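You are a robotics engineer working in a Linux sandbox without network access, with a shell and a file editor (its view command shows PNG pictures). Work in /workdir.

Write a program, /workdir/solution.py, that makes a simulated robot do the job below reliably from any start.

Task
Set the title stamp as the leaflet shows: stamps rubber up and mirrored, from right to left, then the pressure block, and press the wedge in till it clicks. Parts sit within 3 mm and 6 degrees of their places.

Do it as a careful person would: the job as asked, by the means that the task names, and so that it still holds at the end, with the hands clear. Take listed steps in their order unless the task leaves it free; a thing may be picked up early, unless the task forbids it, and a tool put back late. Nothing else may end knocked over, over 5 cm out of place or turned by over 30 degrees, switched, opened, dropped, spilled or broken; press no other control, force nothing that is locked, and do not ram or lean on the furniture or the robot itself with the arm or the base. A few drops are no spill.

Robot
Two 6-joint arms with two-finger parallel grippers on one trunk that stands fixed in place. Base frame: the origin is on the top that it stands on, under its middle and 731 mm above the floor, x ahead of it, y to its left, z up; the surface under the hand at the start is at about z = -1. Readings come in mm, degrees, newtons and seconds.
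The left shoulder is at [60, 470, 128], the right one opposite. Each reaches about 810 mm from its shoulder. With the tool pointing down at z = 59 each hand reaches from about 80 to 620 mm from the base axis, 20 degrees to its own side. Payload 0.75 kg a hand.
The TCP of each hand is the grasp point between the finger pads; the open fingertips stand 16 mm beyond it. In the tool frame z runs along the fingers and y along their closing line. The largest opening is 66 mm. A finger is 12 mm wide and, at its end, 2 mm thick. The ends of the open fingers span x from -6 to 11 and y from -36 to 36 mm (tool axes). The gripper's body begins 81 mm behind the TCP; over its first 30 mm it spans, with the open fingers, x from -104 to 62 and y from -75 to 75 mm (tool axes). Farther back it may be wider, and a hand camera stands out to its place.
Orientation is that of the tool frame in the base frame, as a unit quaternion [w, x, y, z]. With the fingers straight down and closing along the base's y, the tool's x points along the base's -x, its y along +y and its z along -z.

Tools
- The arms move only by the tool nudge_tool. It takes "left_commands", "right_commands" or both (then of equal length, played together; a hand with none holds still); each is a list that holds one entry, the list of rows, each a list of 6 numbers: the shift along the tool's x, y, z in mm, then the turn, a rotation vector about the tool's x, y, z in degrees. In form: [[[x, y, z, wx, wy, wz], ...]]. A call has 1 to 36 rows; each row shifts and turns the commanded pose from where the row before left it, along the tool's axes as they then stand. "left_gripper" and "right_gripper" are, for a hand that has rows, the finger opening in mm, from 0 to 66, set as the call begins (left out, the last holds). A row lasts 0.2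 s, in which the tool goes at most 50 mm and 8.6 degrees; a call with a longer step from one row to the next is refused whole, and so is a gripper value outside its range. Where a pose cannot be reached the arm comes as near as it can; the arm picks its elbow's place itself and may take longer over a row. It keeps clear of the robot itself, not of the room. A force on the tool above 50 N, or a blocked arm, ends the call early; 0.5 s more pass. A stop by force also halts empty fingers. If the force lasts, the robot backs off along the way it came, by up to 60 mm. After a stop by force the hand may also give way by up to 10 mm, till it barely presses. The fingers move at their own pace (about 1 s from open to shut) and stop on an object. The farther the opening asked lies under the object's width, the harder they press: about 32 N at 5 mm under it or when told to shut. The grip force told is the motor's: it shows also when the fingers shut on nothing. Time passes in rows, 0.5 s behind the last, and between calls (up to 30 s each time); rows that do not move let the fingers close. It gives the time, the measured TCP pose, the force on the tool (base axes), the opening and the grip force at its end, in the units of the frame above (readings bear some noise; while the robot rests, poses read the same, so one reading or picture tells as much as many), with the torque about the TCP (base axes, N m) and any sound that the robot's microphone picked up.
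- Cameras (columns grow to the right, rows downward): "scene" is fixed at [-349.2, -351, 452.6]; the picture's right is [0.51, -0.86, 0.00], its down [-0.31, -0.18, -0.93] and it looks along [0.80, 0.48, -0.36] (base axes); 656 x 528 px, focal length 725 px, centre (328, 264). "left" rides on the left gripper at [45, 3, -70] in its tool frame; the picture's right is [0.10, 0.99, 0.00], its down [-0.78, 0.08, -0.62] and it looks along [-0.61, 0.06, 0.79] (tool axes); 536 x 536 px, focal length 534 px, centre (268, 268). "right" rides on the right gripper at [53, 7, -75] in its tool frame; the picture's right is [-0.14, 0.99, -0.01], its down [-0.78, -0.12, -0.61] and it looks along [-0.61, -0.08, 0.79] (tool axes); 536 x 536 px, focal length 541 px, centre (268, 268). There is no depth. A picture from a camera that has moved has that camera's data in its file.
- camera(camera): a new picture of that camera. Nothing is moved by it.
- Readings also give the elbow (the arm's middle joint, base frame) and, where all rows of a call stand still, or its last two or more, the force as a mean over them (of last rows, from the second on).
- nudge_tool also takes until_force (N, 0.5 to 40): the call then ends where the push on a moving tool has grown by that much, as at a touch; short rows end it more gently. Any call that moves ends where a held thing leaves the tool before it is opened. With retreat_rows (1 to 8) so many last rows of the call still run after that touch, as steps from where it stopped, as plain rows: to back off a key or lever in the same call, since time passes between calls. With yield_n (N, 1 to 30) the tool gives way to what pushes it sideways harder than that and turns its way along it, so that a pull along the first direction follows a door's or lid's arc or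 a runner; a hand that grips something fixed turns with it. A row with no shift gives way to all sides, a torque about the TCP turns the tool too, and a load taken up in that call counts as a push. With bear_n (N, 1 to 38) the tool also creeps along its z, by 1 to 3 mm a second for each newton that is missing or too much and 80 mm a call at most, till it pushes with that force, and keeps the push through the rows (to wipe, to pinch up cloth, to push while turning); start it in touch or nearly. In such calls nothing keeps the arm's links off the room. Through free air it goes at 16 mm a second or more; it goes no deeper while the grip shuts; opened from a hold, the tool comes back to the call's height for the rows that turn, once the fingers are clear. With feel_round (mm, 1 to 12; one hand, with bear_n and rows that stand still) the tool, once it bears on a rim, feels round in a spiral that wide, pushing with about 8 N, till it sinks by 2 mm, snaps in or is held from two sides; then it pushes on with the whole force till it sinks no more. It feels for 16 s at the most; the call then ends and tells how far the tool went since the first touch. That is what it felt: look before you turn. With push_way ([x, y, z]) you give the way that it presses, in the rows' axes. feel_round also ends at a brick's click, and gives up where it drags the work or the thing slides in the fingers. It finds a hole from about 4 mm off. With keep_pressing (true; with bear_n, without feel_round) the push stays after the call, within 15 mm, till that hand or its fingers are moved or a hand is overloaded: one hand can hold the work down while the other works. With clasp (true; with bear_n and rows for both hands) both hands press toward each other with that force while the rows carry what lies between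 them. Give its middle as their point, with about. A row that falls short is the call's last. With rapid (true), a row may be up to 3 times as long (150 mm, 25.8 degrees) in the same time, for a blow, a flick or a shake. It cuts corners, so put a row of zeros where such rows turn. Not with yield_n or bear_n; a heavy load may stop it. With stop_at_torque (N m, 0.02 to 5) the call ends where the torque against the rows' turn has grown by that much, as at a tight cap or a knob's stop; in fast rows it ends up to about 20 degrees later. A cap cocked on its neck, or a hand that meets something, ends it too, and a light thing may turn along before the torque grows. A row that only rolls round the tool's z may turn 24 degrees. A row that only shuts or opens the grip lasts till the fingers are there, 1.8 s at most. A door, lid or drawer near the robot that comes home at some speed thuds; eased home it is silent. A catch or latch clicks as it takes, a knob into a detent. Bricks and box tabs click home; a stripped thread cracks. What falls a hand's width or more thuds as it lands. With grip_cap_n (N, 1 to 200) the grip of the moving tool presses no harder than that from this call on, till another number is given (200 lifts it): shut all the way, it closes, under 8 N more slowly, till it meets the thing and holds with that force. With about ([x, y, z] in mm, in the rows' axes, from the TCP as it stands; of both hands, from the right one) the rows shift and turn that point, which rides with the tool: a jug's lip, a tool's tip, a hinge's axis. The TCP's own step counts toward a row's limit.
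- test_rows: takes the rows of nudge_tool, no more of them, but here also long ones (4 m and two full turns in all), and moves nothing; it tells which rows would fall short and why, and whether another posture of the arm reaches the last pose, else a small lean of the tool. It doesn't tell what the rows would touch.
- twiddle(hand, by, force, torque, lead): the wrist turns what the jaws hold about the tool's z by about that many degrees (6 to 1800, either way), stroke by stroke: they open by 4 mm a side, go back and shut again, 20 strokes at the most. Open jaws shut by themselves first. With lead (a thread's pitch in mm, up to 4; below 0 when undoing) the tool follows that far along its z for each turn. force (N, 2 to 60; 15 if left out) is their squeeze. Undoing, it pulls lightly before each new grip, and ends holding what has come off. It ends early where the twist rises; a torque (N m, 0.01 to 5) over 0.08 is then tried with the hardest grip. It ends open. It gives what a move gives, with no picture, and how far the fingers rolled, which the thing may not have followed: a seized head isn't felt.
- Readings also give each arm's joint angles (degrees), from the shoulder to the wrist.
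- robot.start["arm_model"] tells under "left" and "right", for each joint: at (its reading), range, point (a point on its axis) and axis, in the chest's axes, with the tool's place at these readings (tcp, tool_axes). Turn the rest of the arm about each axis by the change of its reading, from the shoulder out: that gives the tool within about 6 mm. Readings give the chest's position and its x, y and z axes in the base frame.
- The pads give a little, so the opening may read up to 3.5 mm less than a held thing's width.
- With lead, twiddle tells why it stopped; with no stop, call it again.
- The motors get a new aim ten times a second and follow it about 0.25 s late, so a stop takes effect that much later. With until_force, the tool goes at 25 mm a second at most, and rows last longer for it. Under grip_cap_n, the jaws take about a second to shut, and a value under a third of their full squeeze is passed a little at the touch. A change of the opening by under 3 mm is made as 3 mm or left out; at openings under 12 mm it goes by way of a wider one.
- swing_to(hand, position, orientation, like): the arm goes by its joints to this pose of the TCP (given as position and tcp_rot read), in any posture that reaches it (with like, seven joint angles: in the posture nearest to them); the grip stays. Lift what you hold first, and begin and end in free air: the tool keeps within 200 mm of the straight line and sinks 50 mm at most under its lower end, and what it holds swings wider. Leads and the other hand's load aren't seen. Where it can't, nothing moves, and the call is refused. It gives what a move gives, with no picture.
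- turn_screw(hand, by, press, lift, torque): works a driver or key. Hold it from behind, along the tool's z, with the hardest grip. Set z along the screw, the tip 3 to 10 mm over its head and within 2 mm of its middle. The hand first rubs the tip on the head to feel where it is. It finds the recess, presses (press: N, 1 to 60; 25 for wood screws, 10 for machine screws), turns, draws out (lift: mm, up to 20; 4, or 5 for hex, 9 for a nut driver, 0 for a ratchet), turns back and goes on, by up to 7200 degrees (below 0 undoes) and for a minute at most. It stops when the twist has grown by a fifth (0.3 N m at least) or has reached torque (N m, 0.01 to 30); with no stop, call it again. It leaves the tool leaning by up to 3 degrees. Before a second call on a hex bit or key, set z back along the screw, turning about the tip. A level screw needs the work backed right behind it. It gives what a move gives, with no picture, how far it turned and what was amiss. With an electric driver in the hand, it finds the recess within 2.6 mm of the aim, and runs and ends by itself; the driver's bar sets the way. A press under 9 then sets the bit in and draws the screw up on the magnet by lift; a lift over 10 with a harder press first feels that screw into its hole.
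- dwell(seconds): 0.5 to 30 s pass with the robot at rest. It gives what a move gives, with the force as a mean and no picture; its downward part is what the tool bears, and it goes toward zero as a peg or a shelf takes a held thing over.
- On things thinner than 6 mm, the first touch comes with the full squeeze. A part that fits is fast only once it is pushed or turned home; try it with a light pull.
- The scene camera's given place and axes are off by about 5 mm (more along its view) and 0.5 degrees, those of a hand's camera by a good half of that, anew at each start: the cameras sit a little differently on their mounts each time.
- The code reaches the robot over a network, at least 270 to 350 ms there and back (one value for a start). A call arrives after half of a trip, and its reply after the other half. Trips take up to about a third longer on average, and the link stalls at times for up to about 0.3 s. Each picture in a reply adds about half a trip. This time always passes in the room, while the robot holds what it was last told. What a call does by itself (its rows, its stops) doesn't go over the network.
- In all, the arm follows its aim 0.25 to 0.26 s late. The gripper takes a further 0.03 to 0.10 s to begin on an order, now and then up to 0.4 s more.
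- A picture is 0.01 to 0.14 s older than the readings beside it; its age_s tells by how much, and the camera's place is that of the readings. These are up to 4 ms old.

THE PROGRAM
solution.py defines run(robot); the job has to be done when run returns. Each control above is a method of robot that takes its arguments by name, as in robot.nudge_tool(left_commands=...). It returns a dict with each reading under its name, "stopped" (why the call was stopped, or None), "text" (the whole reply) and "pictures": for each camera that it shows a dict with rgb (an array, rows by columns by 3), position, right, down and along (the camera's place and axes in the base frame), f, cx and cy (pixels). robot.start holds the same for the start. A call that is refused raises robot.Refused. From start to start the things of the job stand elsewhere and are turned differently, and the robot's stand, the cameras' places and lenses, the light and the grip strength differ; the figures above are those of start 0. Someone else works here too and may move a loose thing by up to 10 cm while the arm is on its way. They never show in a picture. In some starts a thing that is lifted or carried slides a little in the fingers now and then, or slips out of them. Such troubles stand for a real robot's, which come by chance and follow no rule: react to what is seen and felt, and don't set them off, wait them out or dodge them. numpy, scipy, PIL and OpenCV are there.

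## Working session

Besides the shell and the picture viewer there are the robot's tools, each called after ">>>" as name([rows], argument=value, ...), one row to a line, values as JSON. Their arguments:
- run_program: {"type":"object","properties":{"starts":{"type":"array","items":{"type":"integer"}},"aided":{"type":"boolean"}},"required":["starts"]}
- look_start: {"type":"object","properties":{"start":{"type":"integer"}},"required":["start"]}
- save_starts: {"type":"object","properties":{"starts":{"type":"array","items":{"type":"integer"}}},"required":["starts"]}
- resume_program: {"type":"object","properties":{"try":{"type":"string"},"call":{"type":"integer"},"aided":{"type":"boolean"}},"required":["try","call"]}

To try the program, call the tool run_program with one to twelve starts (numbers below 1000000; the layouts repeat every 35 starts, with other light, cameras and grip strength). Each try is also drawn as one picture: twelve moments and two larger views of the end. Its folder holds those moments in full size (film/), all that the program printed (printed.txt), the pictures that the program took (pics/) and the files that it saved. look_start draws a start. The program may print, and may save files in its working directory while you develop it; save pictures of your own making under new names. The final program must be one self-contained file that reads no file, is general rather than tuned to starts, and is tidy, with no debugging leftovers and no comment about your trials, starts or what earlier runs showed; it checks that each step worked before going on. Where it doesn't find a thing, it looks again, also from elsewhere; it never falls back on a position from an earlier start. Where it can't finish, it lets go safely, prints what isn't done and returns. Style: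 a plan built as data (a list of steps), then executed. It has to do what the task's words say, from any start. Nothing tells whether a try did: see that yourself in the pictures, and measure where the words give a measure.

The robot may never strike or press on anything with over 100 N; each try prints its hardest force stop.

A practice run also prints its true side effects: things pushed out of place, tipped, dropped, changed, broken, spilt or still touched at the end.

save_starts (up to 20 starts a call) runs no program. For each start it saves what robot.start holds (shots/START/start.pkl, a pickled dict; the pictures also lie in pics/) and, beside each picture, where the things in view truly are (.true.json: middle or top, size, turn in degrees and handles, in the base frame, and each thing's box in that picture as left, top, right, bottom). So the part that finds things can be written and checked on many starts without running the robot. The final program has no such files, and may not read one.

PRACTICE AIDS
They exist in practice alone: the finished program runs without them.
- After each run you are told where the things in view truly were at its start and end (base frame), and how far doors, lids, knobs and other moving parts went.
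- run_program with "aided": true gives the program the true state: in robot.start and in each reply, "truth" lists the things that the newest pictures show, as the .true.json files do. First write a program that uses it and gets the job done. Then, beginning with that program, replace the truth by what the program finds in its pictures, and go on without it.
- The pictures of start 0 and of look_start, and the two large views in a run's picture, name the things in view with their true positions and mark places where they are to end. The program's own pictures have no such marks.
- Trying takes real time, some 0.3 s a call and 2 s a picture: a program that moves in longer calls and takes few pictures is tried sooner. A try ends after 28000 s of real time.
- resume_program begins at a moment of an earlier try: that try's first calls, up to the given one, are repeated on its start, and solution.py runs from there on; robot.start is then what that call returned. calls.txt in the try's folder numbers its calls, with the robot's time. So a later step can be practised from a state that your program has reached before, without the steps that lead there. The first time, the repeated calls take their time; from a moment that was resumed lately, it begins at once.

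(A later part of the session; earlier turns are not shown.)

View /workdir/view/a.png

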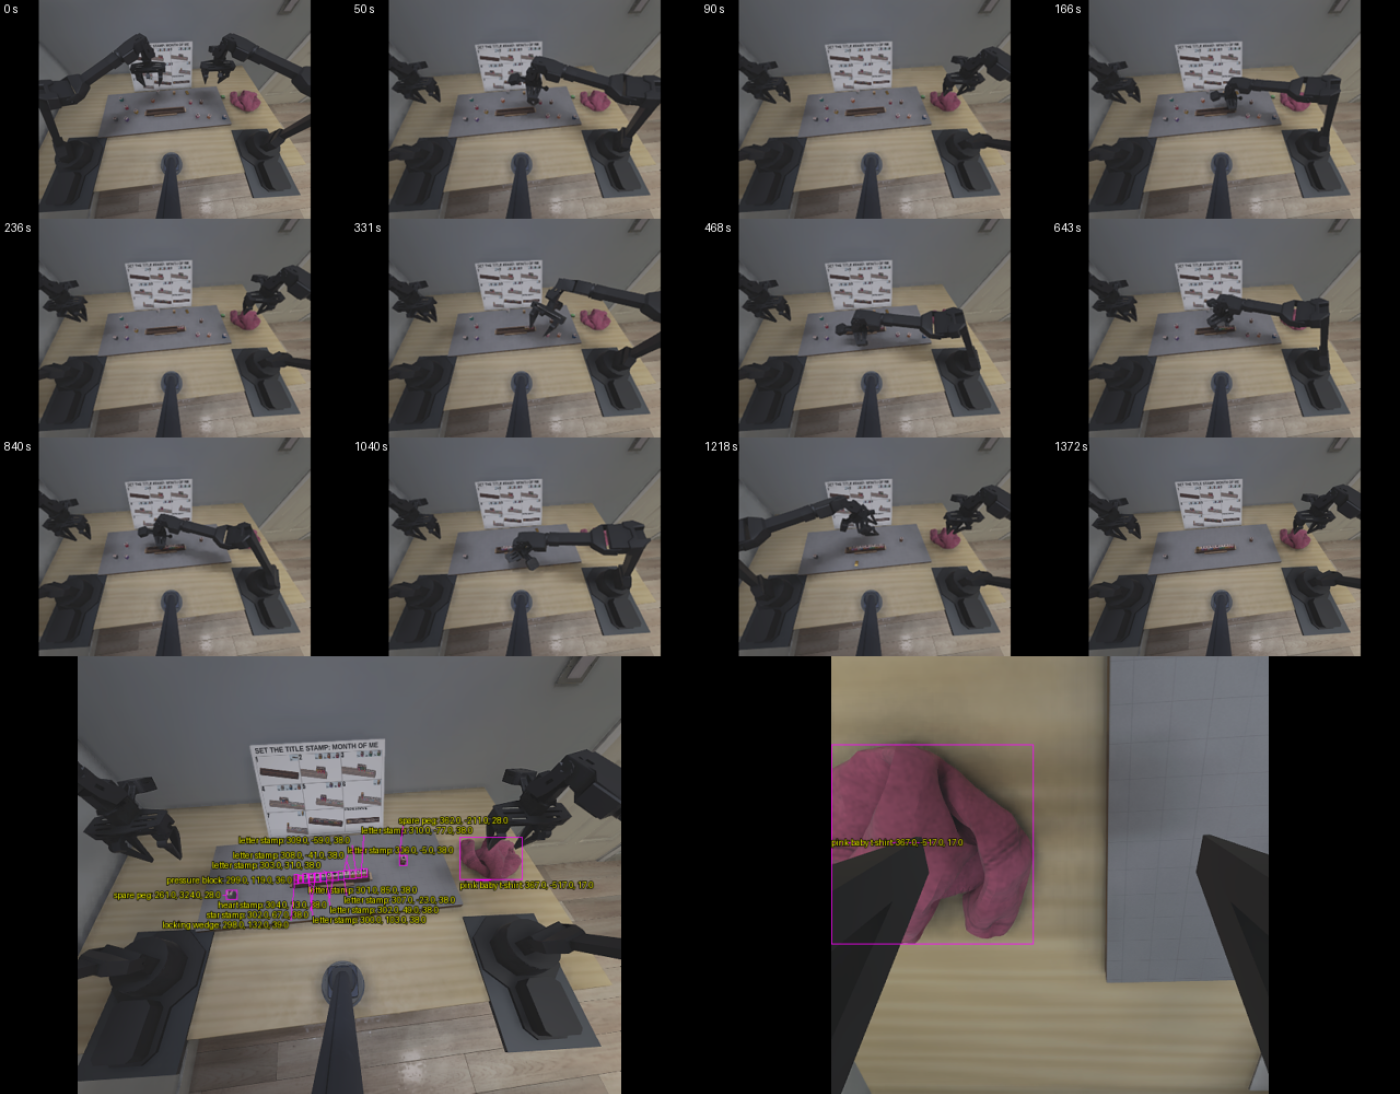

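>>> run_program(starts=[717910,296476,854237,414708,915489,795370,968621,852072,751308,611414,36750,967261])

```text
start 717910: the program ran to its end; ended at 903 s after 408 calls; force stops 0; side effects: none; picture: runs/030_start717910/film.png
truly, at the start (base frame, mm): letter stamp middle [407.0, 201.0, 29.0], turned -139.0 degrees; letter stamp middle [186.0, -259.0, 29.0], turned -53.0 degrees; letter stamp middle [233.0, 216.0, 29.0], turned -50.0 degrees; letter stamp middle [328.0, -313.0, 29.0], turned -39.0 degrees; letter stamp middle [388.0, 305.0, 29.0], turned -162.0 degrees; heart stamp middle [224.0, -211.0, 29.0], turned 96.0 degrees; letter stamp middle [376.0, 176.0, 29.0], turned 70.0 degrees; letter stamp middle [184.0, -301.0, 29.0], turned 117.0 degrees; star stamp middle [419.0, 81.0, 29.0], turned -123.0 degrees; letter stamp middle [327.0, -197.0, 29.0], turned 127.0 degrees; letter stamp middle [275.0, 271.0, 29.0], turned 63.0 degrees; pressure block middle [406.0, 4.0, 27.0], turned -174.0 degrees; locking wedge middle [427.0, -104.0, 19.0], turned 150.0 degrees; spare peg middle [327.0, -248.0, 29.0], turned -110.0 degrees; stamp holder middle [313.0, -4.0, 25.0], turned -97.0 degrees; setting board middle [343.0, -8.0, 9.0], turned -97.0 degrees
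truly, at the end (base frame, mm): letter stamp middle [322.0, 55.0, 39.0], turned -98.0 degrees; letter stamp middle [302.0, -88.0, 39.0], turned -98.0 degrees; letter stamp middle [305.0, -70.0, 39.0], turned 82.0 degrees; letter stamp middle [307.0, -52.0, 39.0], turned -98.0 degrees; letter stamp middle [309.0, -34.0, 39.0], turned -98.0 degrees; heart stamp middle [311.0, -17.0, 39.0], turned -98.0 degrees; letter stamp middle [314.0, 1.0, 39.0], turned -98.0 degrees; letter stamp middle [317.0, 19.0, 39.0], turned -98.0 degrees; star stamp middle [319.0, 37.0, 39.0], turned -98.0 degrees; letter stamp middle [300.0, -106.0, 39.0], turned -98.0 degrees; letter stamp middle [324.0, 73.0, 39.0], turned -97.0 degrees; pressure block middle [326.0, 88.0, 37.0], turned 83.0 degrees; locking wedge middle [328.0, 101.0, 40.0], turned 82.0 degrees; spare peg middle [327.0, 297.0, 29.0], turned -105.0 degrees; spare peg middle [327.0, -248.0, 29.0], turned -110.0 degrees; pink baby t-shirt middle [274.0, -549.0, 18.0], its own corners (two of the hem, then the upper outer ends) [[318.0, -582.0, -2.0], [254.0, -605.0, -2.0], [223.0, -572.0, -3.0], [361.0, -493.0, -3.0]], the middle of its top edge [245.0, -553.0, 26.0], 28% lying open
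The title is set and the wedge has clicked.
cpu 93 calls 408

start 296476: the program ran to its end; ended at 892 s after 398 calls; force stops 0; side effects: none; picture: runs/030_start296476/film.png
truly, at the start (base frame, mm): letter stamp middle [350.0, 236.0, 26.0], turned 111.0 degrees; letter stamp middle [311.0, -295.0, 26.0], turned -128.0 degrees; letter stamp middle [181.0, 115.0, 26.0], turned 149.0 degrees; letter stamp middle [427.0, -363.0, 26.0], turned -176.0 degrees; heart stamp middle [285.0, -172.0, 26.0], turned -124.0 degrees; letter stamp middle [356.0, 151.0, 26.0], turned 118.0 degrees; letter stamp middle [259.0, -322.0, 26.0], turned 103.0 degrees; star stamp middle [414.0, 107.0, 26.0], turned -165.0 degrees; letter stamp middle [400.0, -205.0, 26.0], turned -38.0 degrees; letter stamp middle [209.0, 244.0, 26.0], turned -114.0 degrees; pressure block middle [428.0, 32.0, 24.0], turned -26.0 degrees; locking wedge middle [428.0, -127.0, 16.0], turned -175.0 degrees; stamp holder middle [312.0, -8.0, 22.0], turned -81.0 degrees; setting board middle [342.0, -4.0, 7.0], turned -81.0 degrees; spare peg middle [392.0, -239.0, 26.0], turned -94.0 degrees; title stamp leaflet middle [609.0, 36.0, 126.0], turned -81.0 degrees
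truly, at the end (base frame, mm): letter stamp middle [304.0, 50.0, 36.0], turned -82.0 degrees; letter stamp middle [325.0, -93.0, 36.0], turned -82.0 degrees; letter stamp middle [322.0, -75.0, 36.0], turned 98.0 degrees; letter stamp middle [320.0, -57.0, 36.0], turned -82.0 degrees; letter stamp middle [317.0, -39.0, 36.0], turned -82.0 degrees; heart stamp middle [314.0, -21.0, 36.0], turned -82.0 degrees; letter stamp middle [312.0, -4.0, 36.0], turned 98.0 degrees; letter stamp middle [309.0, 14.0, 36.0], turned -82.0 degrees; star stamp middle [307.0, 32.0, 36.0], turned -82.0 degrees; letter stamp middle [328.0, -110.0, 36.0], turned -82.0 degrees; letter stamp middle [302.0, 68.0, 36.0], turned -82.0 degrees; pressure block middle [299.0, 83.0, 34.0], turned -82.0 degrees; locking wedge middle [297.0, 96.0, 37.0], turned 100.0 degrees; spare peg middle [243.0, 285.0, 26.0], turned -89.0 degrees; spare peg middle [392.0, -239.0, 26.0], turned -94.0 degrees; pink baby t-shirt middle [424.0, -544.0, 16.0], its own corners (two of the hem, then the upper outer ends) [[475.0, -563.0, -5.0], [420.0, -602.0, -5.0], [382.0, -579.0, -6.0], [492.0, -466.0, -6.0]], the middle of its top edge [397.0, -555.0, 23.0], 28% lying open
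The title is set and the wedge has clicked.
cpu 92 calls 398

start 854237: the program ran to its end; ended at 966 s after 426 calls; force stops 0; side effects: none; picture: runs/030_start854237/film.png
truly, at the start (base frame, mm): letter stamp middle [416.0, 298.0, 25.0], turned -42.0 degrees; letter stamp middle [256.0, -205.0, 25.0], turned -138.0 degrees; letter stamp middle [265.0, 204.0, 25.0], turned -37.0 degrees; letter stamp middle [312.0, -255.0, 25.0], turned -120.0 degrees; letter stamp middle [381.0, 369.0, 25.0], turned 150.0 degrees; heart stamp middle [232.0, -105.0, 25.0], turned -95.0 degrees; letter stamp middle [374.0, 142.0, 25.0], turned 3.0 degrees; letter stamp middle [167.0, -287.0, 25.0], turned 160.0 degrees; star stamp middle [471.0, 40.0, 25.0], turned -66.0 degrees; letter stamp middle [324.0, -114.0, 25.0], turned 147.0 degrees; letter stamp middle [291.0, 296.0, 25.0], turned 46.0 degrees; pressure block middle [444.0, -27.0, 24.0], turned -161.0 degrees; locking wedge middle [403.0, -52.0, 16.0], turned -160.0 degrees; spare peg middle [319.0, -209.0, 25.0], turned -112.0 degrees; stamp holder middle [311.0, 35.0, 22.0], turned -99.0 degrees; setting board middle [340.0, 31.0, 6.0], turned -99.0 degrees
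truly, at the end (base frame, mm): letter stamp middle [320.0, 94.0, 35.0], turned -99.0 degrees; letter stamp middle [298.0, -49.0, 35.0], turned -99.0 degrees; letter stamp middle [301.0, -31.0, 35.0], turned 81.0 degrees; letter stamp middle [303.0, -13.0, 35.0], turned -99.0 degrees; letter stamp middle [306.0, 5.0, 35.0], turned -99.0 degrees; heart stamp middle [309.0, 22.0, 35.0], turned -99.0 degrees; letter stamp middle [312.0, 40.0, 35.0], turned -99.0 degrees; letter stamp middle [314.0, 58.0, 35.0], turned -99.0 degrees; star stamp middle [317.0, 76.0, 35.0], turned -99.0 degrees; letter stamp middle [295.0, -66.0, 35.0], turned -99.0 degrees; letter stamp middle [323.0, 111.0, 35.0], turned -99.0 degrees; pressure block middle [325.0, 127.0, 34.0], turned 82.0 degrees; locking wedge middle [327.0, 140.0, 37.0], turned 81.0 degrees; spare peg middle [331.0, 336.0, 25.0], turned -107.0 degrees; pink baby t-shirt middle [260.0, -509.0, 15.0], its own corners (two of the hem, then the upper outer ends) [[303.0, -543.0, -6.0], [239.0, -564.0, -6.0], [209.0, -531.0, -6.0], [348.0, -455.0, -6.0]], the middle of its top edge [230.0, -512.0, 23.0], 28% lying open; spare peg middle [319.0, -209.0, 25.0], turned -112.0 degrees
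The title is set and the wedge has clicked.
cpu 100 calls 426

start 414708: the program ran to its end; ended at 953 s after 413 calls; force stops 0; side effects: none; picture: runs/030_start414708/film.png
truly, at the start (base frame, mm): letter stamp middle [376.0, 270.0, 27.0], turned -154.0 degrees; letter stamp middle [223.0, -205.0, 27.0], turned -34.0 degrees; letter stamp middle [277.0, 208.0, 27.0], turned 52.0 degrees; letter stamp middle [325.0, -263.0, 27.0], turned 36.0 degrees; letter stamp middle [389.0, 346.0, 27.0], turned 14.0 degrees; heart stamp middle [241.0, -83.0, 27.0], turned 47.0 degrees; letter stamp middle [375.0, 158.0, 27.0], turned 142.0 degrees; letter stamp middle [226.0, -245.0, 27.0], turned -163.0 degrees; star stamp middle [412.0, 99.0, 27.0], turned -26.0 degrees; letter stamp middle [300.0, -121.0, 27.0], turned -74.0 degrees; letter stamp middle [278.0, 298.0, 27.0], turned -177.0 degrees; pressure block middle [424.0, 46.0, 26.0], turned -41.0 degrees; locking wedge middle [460.0, -4.0, 18.0], turned 96.0 degrees; spare peg middle [322.0, -201.0, 27.0], turned -110.0 degrees; stamp holder middle [305.0, 43.0, 24.0], turned -97.0 degrees; setting board middle [334.0, 39.0, 8.0], turned -97.0 degrees
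truly, at the end (base frame, mm): letter stamp middle [312.0, 102.0, 37.0], turned -96.0 degrees; letter stamp middle [295.0, -41.0, 37.0], turned -97.0 degrees; letter stamp middle [297.0, -23.0, 37.0], turned -97.0 degrees; letter stamp middle [299.0, -5.0, 37.0], turned -97.0 degrees; letter stamp middle [301.0, 12.0, 37.0], turned -96.0 degrees; heart stamp middle [303.0, 30.0, 37.0], turned -96.0 degrees; letter stamp middle [305.0, 48.0, 37.0], turned 84.0 degrees; letter stamp middle [307.0, 66.0, 37.0], turned -96.0 degrees; star stamp middle [309.0, 84.0, 37.0], turned -96.0 degrees; letter stamp middle [292.0, -59.0, 37.0], turned -97.0 degrees; letter stamp middle [313.0, 120.0, 37.0], turned -96.0 degrees; pressure block middle [316.0, 136.0, 36.0], turned -96.0 degrees; locking wedge middle [317.0, 148.0, 39.0], turned 83.0 degrees; spare peg middle [314.0, 344.0, 27.0], turned -105.0 degrees; pink baby t-shirt middle [273.0, -503.0, 17.0], its own corners (two of the hem, then the upper outer ends) [[317.0, -535.0, -4.0], [254.0, -559.0, -4.0], [223.0, -526.0, -4.0], [359.0, -446.0, -4.0]], the middle of its top edge [244.0, -507.0, 25.0], 28% lying open; spare peg middle [322.0, -201.0, 27.0], turned -110.0 degrees
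N: it is no longer where it was
The title is set and the wedge has clicked.
cpu 94 calls 413

start 915489: the program ran to its end; ended at 967 s after 432 calls; force stops 0; side effects: none; picture: runs/030_start915489/film.png
truly, at the start (base frame, mm): letter stamp middle [340.0, 234.0, 23.0], turned -161.0 degrees; letter stamp middle [334.0, -257.0, 23.0], turned -128.0 degrees; letter stamp middle [165.0, 158.0, 23.0], turned 140.0 degrees; letter stamp middle [390.0, -296.0, 23.0], turned -21.0 degrees; heart stamp middle [250.0, -141.0, 23.0], turned 44.0 degrees; letter stamp middle [351.0, 135.0, 23.0], turned -75.0 degrees; letter stamp middle [318.0, -341.0, 23.0], turned -168.0 degrees; star stamp middle [425.0, 91.0, 23.0], turned 66.0 degrees; letter stamp middle [376.0, -178.0, 23.0], turned 12.0 degrees; letter stamp middle [202.0, 227.0, 23.0], turned -112.0 degrees; pressure block middle [452.0, 66.0, 21.0], turned 45.0 degrees; locking wedge middle [474.0, -62.0, 13.0], turned 98.0 degrees; stamp holder middle [312.0, -9.0, 19.0], turned -81.0 degrees; setting board middle [342.0, -5.0, 4.0], turned -81.0 degrees; spare peg middle [243.0, 284.0, 23.0], turned -89.0 degrees; spare peg middle [393.0, -240.0, 23.0], turned -94.0 degrees
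truly, at the end (base frame, mm): letter stamp middle [303.0, 50.0, 33.0], turned -81.0 degrees; letter stamp middle [325.0, -92.0, 33.0], turned -81.0 degrees; letter stamp middle [322.0, -75.0, 33.0], turned -81.0 degrees; letter stamp middle [320.0, -57.0, 33.0], turned -81.0 degrees; letter stamp middle [317.0, -39.0, 33.0], turned -81.0 degrees; heart stamp middle [314.0, -21.0, 33.0], turned -81.0 degrees; letter stamp middle [311.0, -3.0, 33.0], turned -81.0 degrees; letter stamp middle [308.0, 14.0, 33.0], turned -81.0 degrees; star stamp middle [306.0, 32.0, 33.0], turned -81.0 degrees; letter stamp middle [327.0, -110.0, 33.0], turned -81.0 degrees; letter stamp middle [300.0, 68.0, 33.0], turned -81.0 degrees; pressure block middle [298.0, 84.0, 31.0], turned 99.0 degrees; locking wedge middle [296.0, 96.0, 34.0], turned 100.0 degrees; spare peg middle [243.0, 284.0, 23.0], turned -89.0 degrees; spare peg middle [393.0, -240.0, 23.0], turned -94.0 degrees; pink baby t-shirt middle [425.0, -544.0, 12.0], its own corners (two of the hem, then the upper outer ends) [[476.0, -564.0, -8.0], [421.0, -603.0, -8.0], [382.0, -580.0, -9.0], [493.0, -466.0, -9.0]], the middle of its top edge [398.0, -556.0, 20.0], 28% lying open
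The title is set and the wedge has clicked.
cpu 89 calls 432

start 795370: the program ran to its end; ended at 1190 s after 496 calls; force stops 0; side effects: none; picture: runs/030_start795370/film.png
truly, at the start (base frame, mm): letter stamp middle [364.0, 246.0, 29.0], turned -123.0 degrees; letter stamp middle [265.0, -257.0, 29.0], turned 148.0 degrees; letter stamp middle [206.0, 99.0, 29.0], turned 174.0 degrees; letter stamp middle [352.0, -286.0, 29.0], turned -124.0 degrees; letter stamp middle [324.0, 301.0, 29.0], turned -163.0 degrees; heart stamp middle [216.0, -204.0, 29.0], turned -63.0 degrees; letter stamp middle [356.0, 116.0, 29.0], turned -73.0 degrees; letter stamp middle [210.0, -293.0, 29.0], turned -16.0 degrees; star stamp middle [425.0, 51.0, 29.0], turned -164.0 degrees; letter stamp middle [371.0, -100.0, 29.0], turned 124.0 degrees; letter stamp middle [234.0, 257.0, 29.0], turned -78.0 degrees; pressure block middle [462.0, -6.0, 28.0], turned -47.0 degrees; locking wedge middle [427.0, -58.0, 20.0], turned -98.0 degrees; spare peg middle [342.0, -238.0, 29.0], turned -105.0 degrees; stamp holder middle [304.0, 4.0, 26.0], turned -92.0 degrees; spare peg middle [289.0, 304.0, 29.0], turned -100.0 degrees
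truly, at the end (base frame, mm): letter stamp middle [307.0, 62.0, 39.0], turned -92.0 degrees; letter stamp middle [301.0, -81.0, 39.0], turned -92.0 degrees; letter stamp middle [302.0, -63.0, 39.0], turned -92.0 degrees; letter stamp middle [302.0, -45.0, 39.0], turned -92.0 degrees; letter stamp middle [304.0, -27.0, 39.0], turned 88.0 degrees; heart stamp middle [304.0, -9.0, 39.0], turned -92.0 degrees; letter stamp middle [305.0, 9.0, 39.0], turned -92.0 degrees; letter stamp middle [306.0, 26.0, 39.0], turned -92.0 degrees; star stamp middle [306.0, 44.0, 39.0], turned -92.0 degrees; letter stamp middle [301.0, -99.0, 39.0], turned -92.0 degrees; letter stamp middle [307.0, 80.0, 39.0], turned -92.0 degrees; pressure block middle [308.0, 96.0, 38.0], turned -92.0 degrees; locking wedge middle [308.0, 109.0, 41.0], turned 88.0 degrees; spare peg middle [289.0, 304.0, 29.0], turned -100.0 degrees; spare peg middle [342.0, -238.0, 29.0], turned -105.0 degrees; pink baby t-shirt middle [319.0, -543.0, 19.0], its own corners (two of the hem, then the upper outer ends) [[365.0, -572.0, -2.0], [304.0, -600.0, -2.0], [270.0, -571.0, -2.0], [400.0, -479.0, -2.0]], the middle of its top edge [290.0, -550.0, 27.0], 28% lying open
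wedge: the left arm stopped: stopped in row 7 (left hand): the held thing left the tool; the commanded pose is now the measured one
wedge: the right hand is held up on its way down
The title is set and the wedge has clicked.
cpu 153 calls 496

start 968621: the program ran to its end; ended at 1012 s after 445 calls; force stops 0; side effects: none; picture: runs/030_start968621/film.png
truly, at the start (base frame, mm): letter stamp middle [363.0, 163.0, 32.0], turned -70.0 degrees; letter stamp middle [337.0, -332.0, 32.0], turned -5.0 degrees; letter stamp middle [260.0, 41.0, 32.0], turned -152.0 degrees; letter stamp middle [440.0, -460.0, 32.0], turned -6.0 degrees; letter stamp middle [338.0, 207.0, 32.0], turned 156.0 degrees; heart stamp middle [293.0, -275.0, 32.0], turned -41.0 degrees; letter stamp middle [376.0, 13.0, 32.0], turned -83.0 degrees; letter stamp middle [298.0, -387.0, 32.0], turned 64.0 degrees; star stamp middle [483.0, -8.0, 32.0], turned 40.0 degrees; letter stamp middle [353.0, -268.0, 32.0], turned 54.0 degrees; letter stamp middle [290.0, 158.0, 32.0], turned -151.0 degrees; pressure block middle [485.0, -142.0, 30.0], turned 173.0 degrees; locking wedge middle [445.0, -184.0, 22.0], turned -105.0 degrees; stamp holder middle [334.0, -80.0, 28.0], turned -84.0 degrees; setting board middle [363.0, -77.0, 13.0], turned -84.0 degrees; spare peg middle [405.0, -314.0, 32.0], turned -97.0 degrees
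truly, at the end (base frame, mm): letter stamp middle [328.0, -22.0, 42.0], turned -84.0 degrees; letter stamp middle [343.0, -165.0, 42.0], turned 96.0 degrees; letter stamp middle [341.0, -147.0, 42.0], turned 96.0 degrees; letter stamp middle [339.0, -129.0, 42.0], turned -84.0 degrees; letter stamp middle [337.0, -111.0, 42.0], turned 96.0 degrees; heart stamp middle [335.0, -94.0, 42.0], turned -84.0 degrees; letter stamp middle [333.0, -76.0, 42.0], turned 96.0 degrees; letter stamp middle [331.0, -58.0, 42.0], turned -84.0 degrees; star stamp middle [329.0, -40.0, 42.0], turned -84.0 degrees; letter stamp middle [345.0, -183.0, 42.0], turned -84.0 degrees; letter stamp middle [326.0, -4.0, 42.0], turned -84.0 degrees; pressure block middle [324.0, 12.0, 40.0], turned -84.0 degrees; locking wedge middle [322.0, 25.0, 43.0], turned 96.0 degrees; spare peg middle [405.0, -314.0, 32.0], turned -97.0 degrees; spare peg middle [275.0, 215.0, 32.0], turned -92.0 degrees; pink baby t-shirt middle [426.0, -619.0, 21.0], its own corners (two of the hem, then the upper outer ends) [[476.0, -641.0, 1.0], [420.0, -678.0, 1.0], [382.0, -654.0, 0.0], [497.0, -544.0, 0.0]], the middle of its top edge [398.0, -630.0, 29.0], 28% lying open
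wedge: it is no longer where it was
The title is set and the wedge has clicked.
cpu 112 calls 445

start 852072: the program ran to its end; ended at 917 s after 419 calls; force stops 0; side effects: none; picture: runs/030_start852072/film.png
truly, at the start (base frame, mm): letter stamp middle [419.0, 286.0, 31.0], turned -99.0 degrees; letter stamp middle [270.0, -193.0, 31.0], turned -108.0 degrees; letter stamp middle [292.0, 184.0, 31.0], turned -154.0 degrees; letter stamp middle [377.0, -270.0, 31.0], turned -179.0 degrees; letter stamp middle [407.0, 386.0, 31.0], turned 19.0 degrees; heart stamp middle [321.0, -62.0, 31.0], turned 33.0 degrees; letter stamp middle [401.0, 222.0, 31.0], turned -89.0 degrees; letter stamp middle [204.0, -190.0, 31.0], turned 90.0 degrees; star stamp middle [434.0, 143.0, 31.0], turned -17.0 degrees; letter stamp middle [387.0, -71.0, 31.0], turned -31.0 degrees; letter stamp middle [330.0, 341.0, 31.0], turned 156.0 degrees; pressure block middle [462.0, 119.0, 29.0], turned -75.0 degrees; locking wedge middle [443.0, -17.0, 21.0], turned -7.0 degrees; stamp holder middle [336.0, 82.0, 27.0], turned -95.0 degrees; spare peg middle [362.0, -161.0, 31.0], turned -108.0 degrees; setting board middle [366.0, 79.0, 12.0], turned -95.0 degrees
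truly, at the end (base frame, mm): letter stamp middle [341.0, 140.0, 41.0], turned -94.0 degrees; letter stamp middle [329.0, -3.0, 41.0], turned -95.0 degrees; letter stamp middle [331.0, 15.0, 41.0], turned -95.0 degrees; letter stamp middle [332.0, 33.0, 41.0], turned -95.0 degrees; letter stamp middle [334.0, 51.0, 41.0], turned -95.0 degrees; heart stamp middle [336.0, 68.0, 41.0], turned -95.0 degrees; letter stamp middle [337.0, 86.0, 41.0], turned -95.0 degrees; letter stamp middle [339.0, 104.0, 41.0], turned -95.0 degrees; star stamp middle [340.0, 122.0, 41.0], turned -94.0 degrees; letter stamp middle [328.0, -21.0, 41.0], turned -95.0 degrees; letter stamp middle [343.0, 158.0, 41.0], turned -94.0 degrees; pressure block middle [344.0, 174.0, 39.0], turned -94.0 degrees; locking wedge middle [345.0, 187.0, 42.0], turned 85.0 degrees; spare peg middle [335.0, 383.0, 31.0], turned -103.0 degrees; pink baby t-shirt middle [325.0, -465.0, 20.0], its own corners (two of the hem, then the upper outer ends) [[370.0, -496.0, 0.0], [307.0, -521.0, 0.0], [275.0, -490.0, -1.0], [408.0, -405.0, -1.0]], the middle of its top edge [295.0, -470.0, 28.0], 28% lying open; spare peg middle [362.0, -161.0, 31.0], turned -108.0 degrees
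The title is set and the wedge has clicked.
cpu 92 calls 419

start 751308: the program ran to its end; ended at 1042 s after 434 calls; force stops 0; side effects: none; picture: runs/030_start751308/film.png
truly, at the start (base frame, mm): letter stamp middle [310.0, 234.0, 25.0], turned 20.0 degrees; letter stamp middle [176.0, -234.0, 25.0], turned 174.0 degrees; letter stamp middle [190.0, 188.0, 25.0], turned 37.0 degrees; letter stamp middle [297.0, -306.0, 25.0], turned -56.0 degrees; letter stamp middle [295.0, 344.0, 25.0], turned 35.0 degrees; heart stamp middle [196.0, -162.0, 25.0], turned -48.0 degrees; letter stamp middle [301.0, 179.0, 25.0], turned -8.0 degrees; letter stamp middle [130.0, -281.0, 25.0], turned -42.0 degrees; star stamp middle [400.0, 85.0, 25.0], turned 2.0 degrees; letter stamp middle [274.0, -149.0, 25.0], turned 16.0 degrees; letter stamp middle [163.0, 247.0, 25.0], turned 108.0 degrees; pressure block middle [325.0, 43.0, 24.0], turned -17.0 degrees; locking wedge middle [347.0, -44.0, 16.0], turned 94.0 degrees; spare peg middle [290.0, -236.0, 25.0], turned -105.0 degrees; stamp holder middle [252.0, 5.0, 22.0], turned -92.0 degrees; setting board middle [282.0, 5.0, 6.0], turned -92.0 degrees
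truly, at the end (base frame, mm): letter stamp middle [254.0, 64.0, 35.0], turned -92.0 degrees; letter stamp middle [250.0, -80.0, 35.0], turned -92.0 degrees; letter stamp middle [251.0, -62.0, 35.0], turned -92.0 degrees; letter stamp middle [251.0, -44.0, 35.0], turned -92.0 degrees; letter stamp middle [252.0, -26.0, 35.0], turned -92.0 degrees; heart stamp middle [252.0, -8.0, 35.0], turned -92.0 degrees; letter stamp middle [253.0, 10.0, 35.0], turned -92.0 degrees; letter stamp middle [253.0, 28.0, 35.0], turned -92.0 degrees; star stamp middle [254.0, 46.0, 35.0], turned -92.0 degrees; letter stamp middle [250.0, -98.0, 35.0], turned -92.0 degrees; letter stamp middle [255.0, 82.0, 35.0], turned -92.0 degrees; pressure block middle [255.0, 98.0, 34.0], turned -92.0 degrees; locking wedge middle [255.0, 111.0, 37.0], turned -92.0 degrees; spare peg middle [235.0, 306.0, 25.0], turned -100.0 degrees; pink baby t-shirt middle [269.0, -541.0, 15.0], its own corners (two of the hem, then the upper outer ends) [[315.0, -570.0, -6.0], [254.0, -598.0, -6.0], [220.0, -569.0, -6.0], [349.0, -476.0, -6.0]], the middle of its top edge [240.0, -548.0, 23.0], 28% lying open; spare peg middle [290.0, -236.0, 25.0], turned -105.0 degrees
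The title is set and the wedge has clicked.
cpu 126 calls 434

start 611414: the program ran to its end; ended at 1002 s after 430 calls; force stops 0; side effects: none; picture: runs/030_start611414/film.png
truly, at the start (base frame, mm): letter stamp middle [262.0, 206.0, 26.0], turned -107.0 degrees; letter stamp middle [191.0, -320.0, 26.0], turned -167.0 degrees; letter stamp middle [181.0, 125.0, 26.0], turned -139.0 degrees; letter stamp middle [354.0, -347.0, 26.0], turned 159.0 degrees; letter stamp middle [209.0, 291.0, 26.0], turned 105.0 degrees; heart stamp middle [167.0, -154.0, 26.0], turned 14.0 degrees; letter stamp middle [262.0, 164.0, 26.0], turned -89.0 degrees; letter stamp middle [286.0, -353.0, 26.0], turned -124.0 degrees; star stamp middle [309.0, -15.0, 26.0], turned 33.0 degrees; letter stamp middle [322.0, -171.0, 26.0], turned 35.0 degrees; letter stamp middle [129.0, 186.0, 26.0], turned -127.0 degrees; pressure block middle [332.0, -100.0, 25.0], turned 112.0 degrees; locking wedge middle [377.0, -94.0, 17.0], turned 77.0 degrees; spare peg middle [338.0, -280.0, 26.0], turned -94.0 degrees; stamp holder middle [255.0, -50.0, 23.0], turned -81.0 degrees; setting board middle [284.0, -46.0, 7.0], turned -81.0 degrees
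truly, at the end (base frame, mm): letter stamp middle [245.0, 8.0, 36.0], turned -81.0 degrees; letter stamp middle [268.0, -134.0, 36.0], turned -81.0 degrees; letter stamp middle [265.0, -116.0, 36.0], turned 99.0 degrees; letter stamp middle [263.0, -98.0, 36.0], turned -81.0 degrees; letter stamp middle [260.0, -81.0, 36.0], turned 99.0 degrees; heart stamp middle [257.0, -63.0, 36.0], turned -81.0 degrees; letter stamp middle [254.0, -45.0, 36.0], turned -81.0 degrees; letter stamp middle [251.0, -27.0, 36.0], turned -81.0 degrees; star stamp middle [248.0, -10.0, 36.0], turned -81.0 degrees; letter stamp middle [271.0, -152.0, 36.0], turned -81.0 degrees; letter stamp middle [242.0, 26.0, 36.0], turned -81.0 degrees; pressure block middle [240.0, 42.0, 35.0], turned -81.0 degrees; locking wedge middle [238.0, 54.0, 38.0], turned -82.0 degrees; spare peg middle [338.0, -280.0, 26.0], turned -94.0 degrees; spare peg middle [182.0, 242.0, 26.0], turned -89.0 degrees; pink baby t-shirt middle [374.0, -584.0, 16.0], its own corners (two of the hem, then the upper outer ends) [[425.0, -603.0, -5.0], [370.0, -643.0, -5.0], [331.0, -620.0, -5.0], [441.0, -505.0, -5.0]], the middle of its top edge [346.0, -596.0, 24.0], 28% lying open
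The title is set and the wedge has clicked.
cpu 100 calls 430

start 36750: the program ran to its end; ended at 995 s after 425 calls; force stops 0; side effects: none; picture: runs/030_start36750/film.png
truly, at the start (base frame, mm): letter stamp middle [420.0, 357.0, 31.0], turned 118.0 degrees; letter stamp middle [175.0, -95.0, 31.0], turned 151.0 degrees; letter stamp middle [294.0, 241.0, 31.0], turned 87.0 degrees; letter stamp middle [297.0, -225.0, 31.0], turned -123.0 degrees; letter stamp middle [405.0, 402.0, 31.0], turned 80.0 degrees; heart stamp middle [178.0, -40.0, 31.0], turned 139.0 degrees; letter stamp middle [404.0, 293.0, 31.0], turned -143.0 degrees; letter stamp middle [224.0, -201.0, 31.0], turned 174.0 degrees; star stamp middle [471.0, 193.0, 31.0], turned 143.0 degrees; letter stamp middle [344.0, -23.0, 31.0], turned 170.0 degrees; letter stamp middle [319.0, 379.0, 31.0], turned -178.0 degrees; pressure block middle [439.0, 159.0, 30.0], turned -28.0 degrees; locking wedge middle [383.0, 26.0, 22.0], turned 51.0 degrees; spare peg middle [327.0, -124.0, 31.0], turned -113.0 degrees; spare peg middle [350.0, 420.0, 31.0], turned -108.0 degrees; stamp holder middle [323.0, 121.0, 28.0], turned -100.0 degrees
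truly, at the end (base frame, mm): letter stamp middle [334.0, 179.0, 41.0], turned -100.0 degrees; letter stamp middle [309.0, 37.0, 41.0], turned 80.0 degrees; letter stamp middle [312.0, 55.0, 41.0], turned -100.0 degrees; letter stamp middle [315.0, 72.0, 41.0], turned -100.0 degrees; letter stamp middle [318.0, 90.0, 41.0], turned 80.0 degrees; heart stamp middle [322.0, 108.0, 41.0], turned -100.0 degrees; letter stamp middle [324.0, 126.0, 41.0], turned -100.0 degrees; letter stamp middle [328.0, 143.0, 41.0], turned -100.0 degrees; star stamp middle [331.0, 161.0, 41.0], turned -100.0 degrees; letter stamp middle [306.0, 19.0, 41.0], turned -100.0 degrees; letter stamp middle [337.0, 196.0, 41.0], turned -100.0 degrees; pressure block middle [340.0, 212.0, 40.0], turned -100.0 degrees; locking wedge middle [342.0, 225.0, 43.0], turned 80.0 degrees; pink baby t-shirt middle [262.0, -423.0, 21.0], its own corners (two of the hem, then the upper outer ends) [[304.0, -458.0, 0.0], [240.0, -477.0, 0.0], [210.0, -443.0, 0.0], [351.0, -370.0, 0.0]], the middle of its top edge [232.0, -425.0, 29.0], 28% lying open; spare peg middle [350.0, 420.0, 31.0], turned -108.0 degrees; spare peg middle [327.0, -124.0, 31.0], turned -113.0 degrees
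The title is set and the wedge has clicked.
cpu 102 calls 425

start 967261: the program ran to its end; ended at 997 s after 441 calls; force stops 0; side effects: none; picture: runs/030_start967261/film.png
truly, at the start (base frame, mm): letter stamp middle [435.0, 331.0, 23.0], turned -143.0 degrees; letter stamp middle [189.0, -192.0, 23.0], turned 52.0 degrees; letter stamp middle [306.0, 233.0, 23.0], turned -53.0 degrees; letter stamp middle [322.0, -263.0, 23.0], turned -98.0 degrees; letter stamp middle [377.0, 410.0, 23.0], turned 18.0 degrees; heart stamp middle [170.0, -91.0, 23.0], turned -28.0 degrees; letter stamp middle [411.0, 237.0, 23.0], turned 49.0 degrees; letter stamp middle [198.0, -225.0, 23.0], turned -66.0 degrees; star stamp middle [451.0, 70.0, 23.0], turned 130.0 degrees; letter stamp middle [298.0, -91.0, 23.0], turned 174.0 degrees; letter stamp middle [316.0, 292.0, 23.0], turned 166.0 degrees; pressure block middle [456.0, 24.0, 22.0], turned 130.0 degrees; locking wedge middle [413.0, -14.0, 14.0], turned 178.0 degrees; spare peg middle [315.0, -189.0, 23.0], turned -110.0 degrees; stamp holder middle [301.0, 55.0, 20.0], turned -97.0 degrees; setting board middle [331.0, 51.0, 4.0], turned -97.0 degrees
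truly, at the end (base frame, mm): letter stamp middle [309.0, 113.0, 33.0], turned -97.0 degrees; letter stamp middle [291.0, -29.0, 33.0], turned 83.0 degrees; letter stamp middle [293.0, -12.0, 33.0], turned 83.0 degrees; letter stamp middle [295.0, 6.0, 33.0], turned -97.0 degrees; letter stamp middle [298.0, 24.0, 33.0], turned 83.0 degrees; heart stamp middle [300.0, 42.0, 33.0], turned -97.0 degrees; letter stamp middle [302.0, 60.0, 33.0], turned 83.0 degrees; letter stamp middle [304.0, 78.0, 33.0], turned -97.0 degrees; star stamp middle [307.0, 96.0, 33.0], turned -97.0 degrees; letter stamp middle [289.0, -47.0, 33.0], turned -97.0 degrees; letter stamp middle [311.0, 131.0, 33.0], turned -97.0 degrees; pressure block middle [313.0, 147.0, 32.0], turned 83.0 degrees; locking wedge middle [315.0, 160.0, 35.0], turned 83.0 degrees; spare peg middle [315.0, 355.0, 23.0], turned -105.0 degrees; pink baby t-shirt middle [263.0, -491.0, 13.0], its own corners (two of the hem, then the upper outer ends) [[306.0, -524.0, -8.0], [243.0, -546.0, -8.0], [212.0, -513.0, -8.0], [349.0, -434.0, -8.0]], the middle of its top edge [233.0, -494.0, 21.0], 28% lying open; spare peg middle [315.0, -189.0, 23.0], turned -110.0 degrees
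wedge: the left arm stopped: stopped in row 7 (left hand): the held thing left the tool; the commanded pose is now the measured one
The title is set and the wedge has clicked.
cpu 101 calls 441
```

```bash
cd /workdir && ls && ls runs | tail -15 && cat runs/030_start795370/printed.txt | head -60
```

```text
build.sh
dev.py
e1.py
ed.py
exp
eyes.pkl
final.py
fitstat.py
glyphs.pkl
hb.py
k0.py
mont.py
o1.txt
o2.txt
o3.txt
pics
reg.py
rep.py
resume.py
rf.py
rg.py
rim.py
runs
shots
slack.py
solution.py
src
start0
survey.py
survey2.py
t14.py
t15.py
t16.py
t17.py
t18.py
t19.py
t20.py
t21.py
t22.py
t23.py
t24.py
t25.py
t26.py
t27.py
t28.py
t29.py
t30.py
t31.py
t32.py
t33.py
tops.pkl
view
vw.py
029_start58
029_start59
029_start84
030_start296476
030_start36750
030_start414708
030_start611414
030_start717910
030_start751308
030_start795370
030_start852072
030_start854237
030_start915489
030_start967261
030_start968621
wedge: the left arm stopped: stopped in row 7 (left hand): the held thing left the tool; the commanded pose is now the measured one
wedge: the right hand is held up on its way down
The title is set and the wedge has clicked.
cpu 153 calls 496
```

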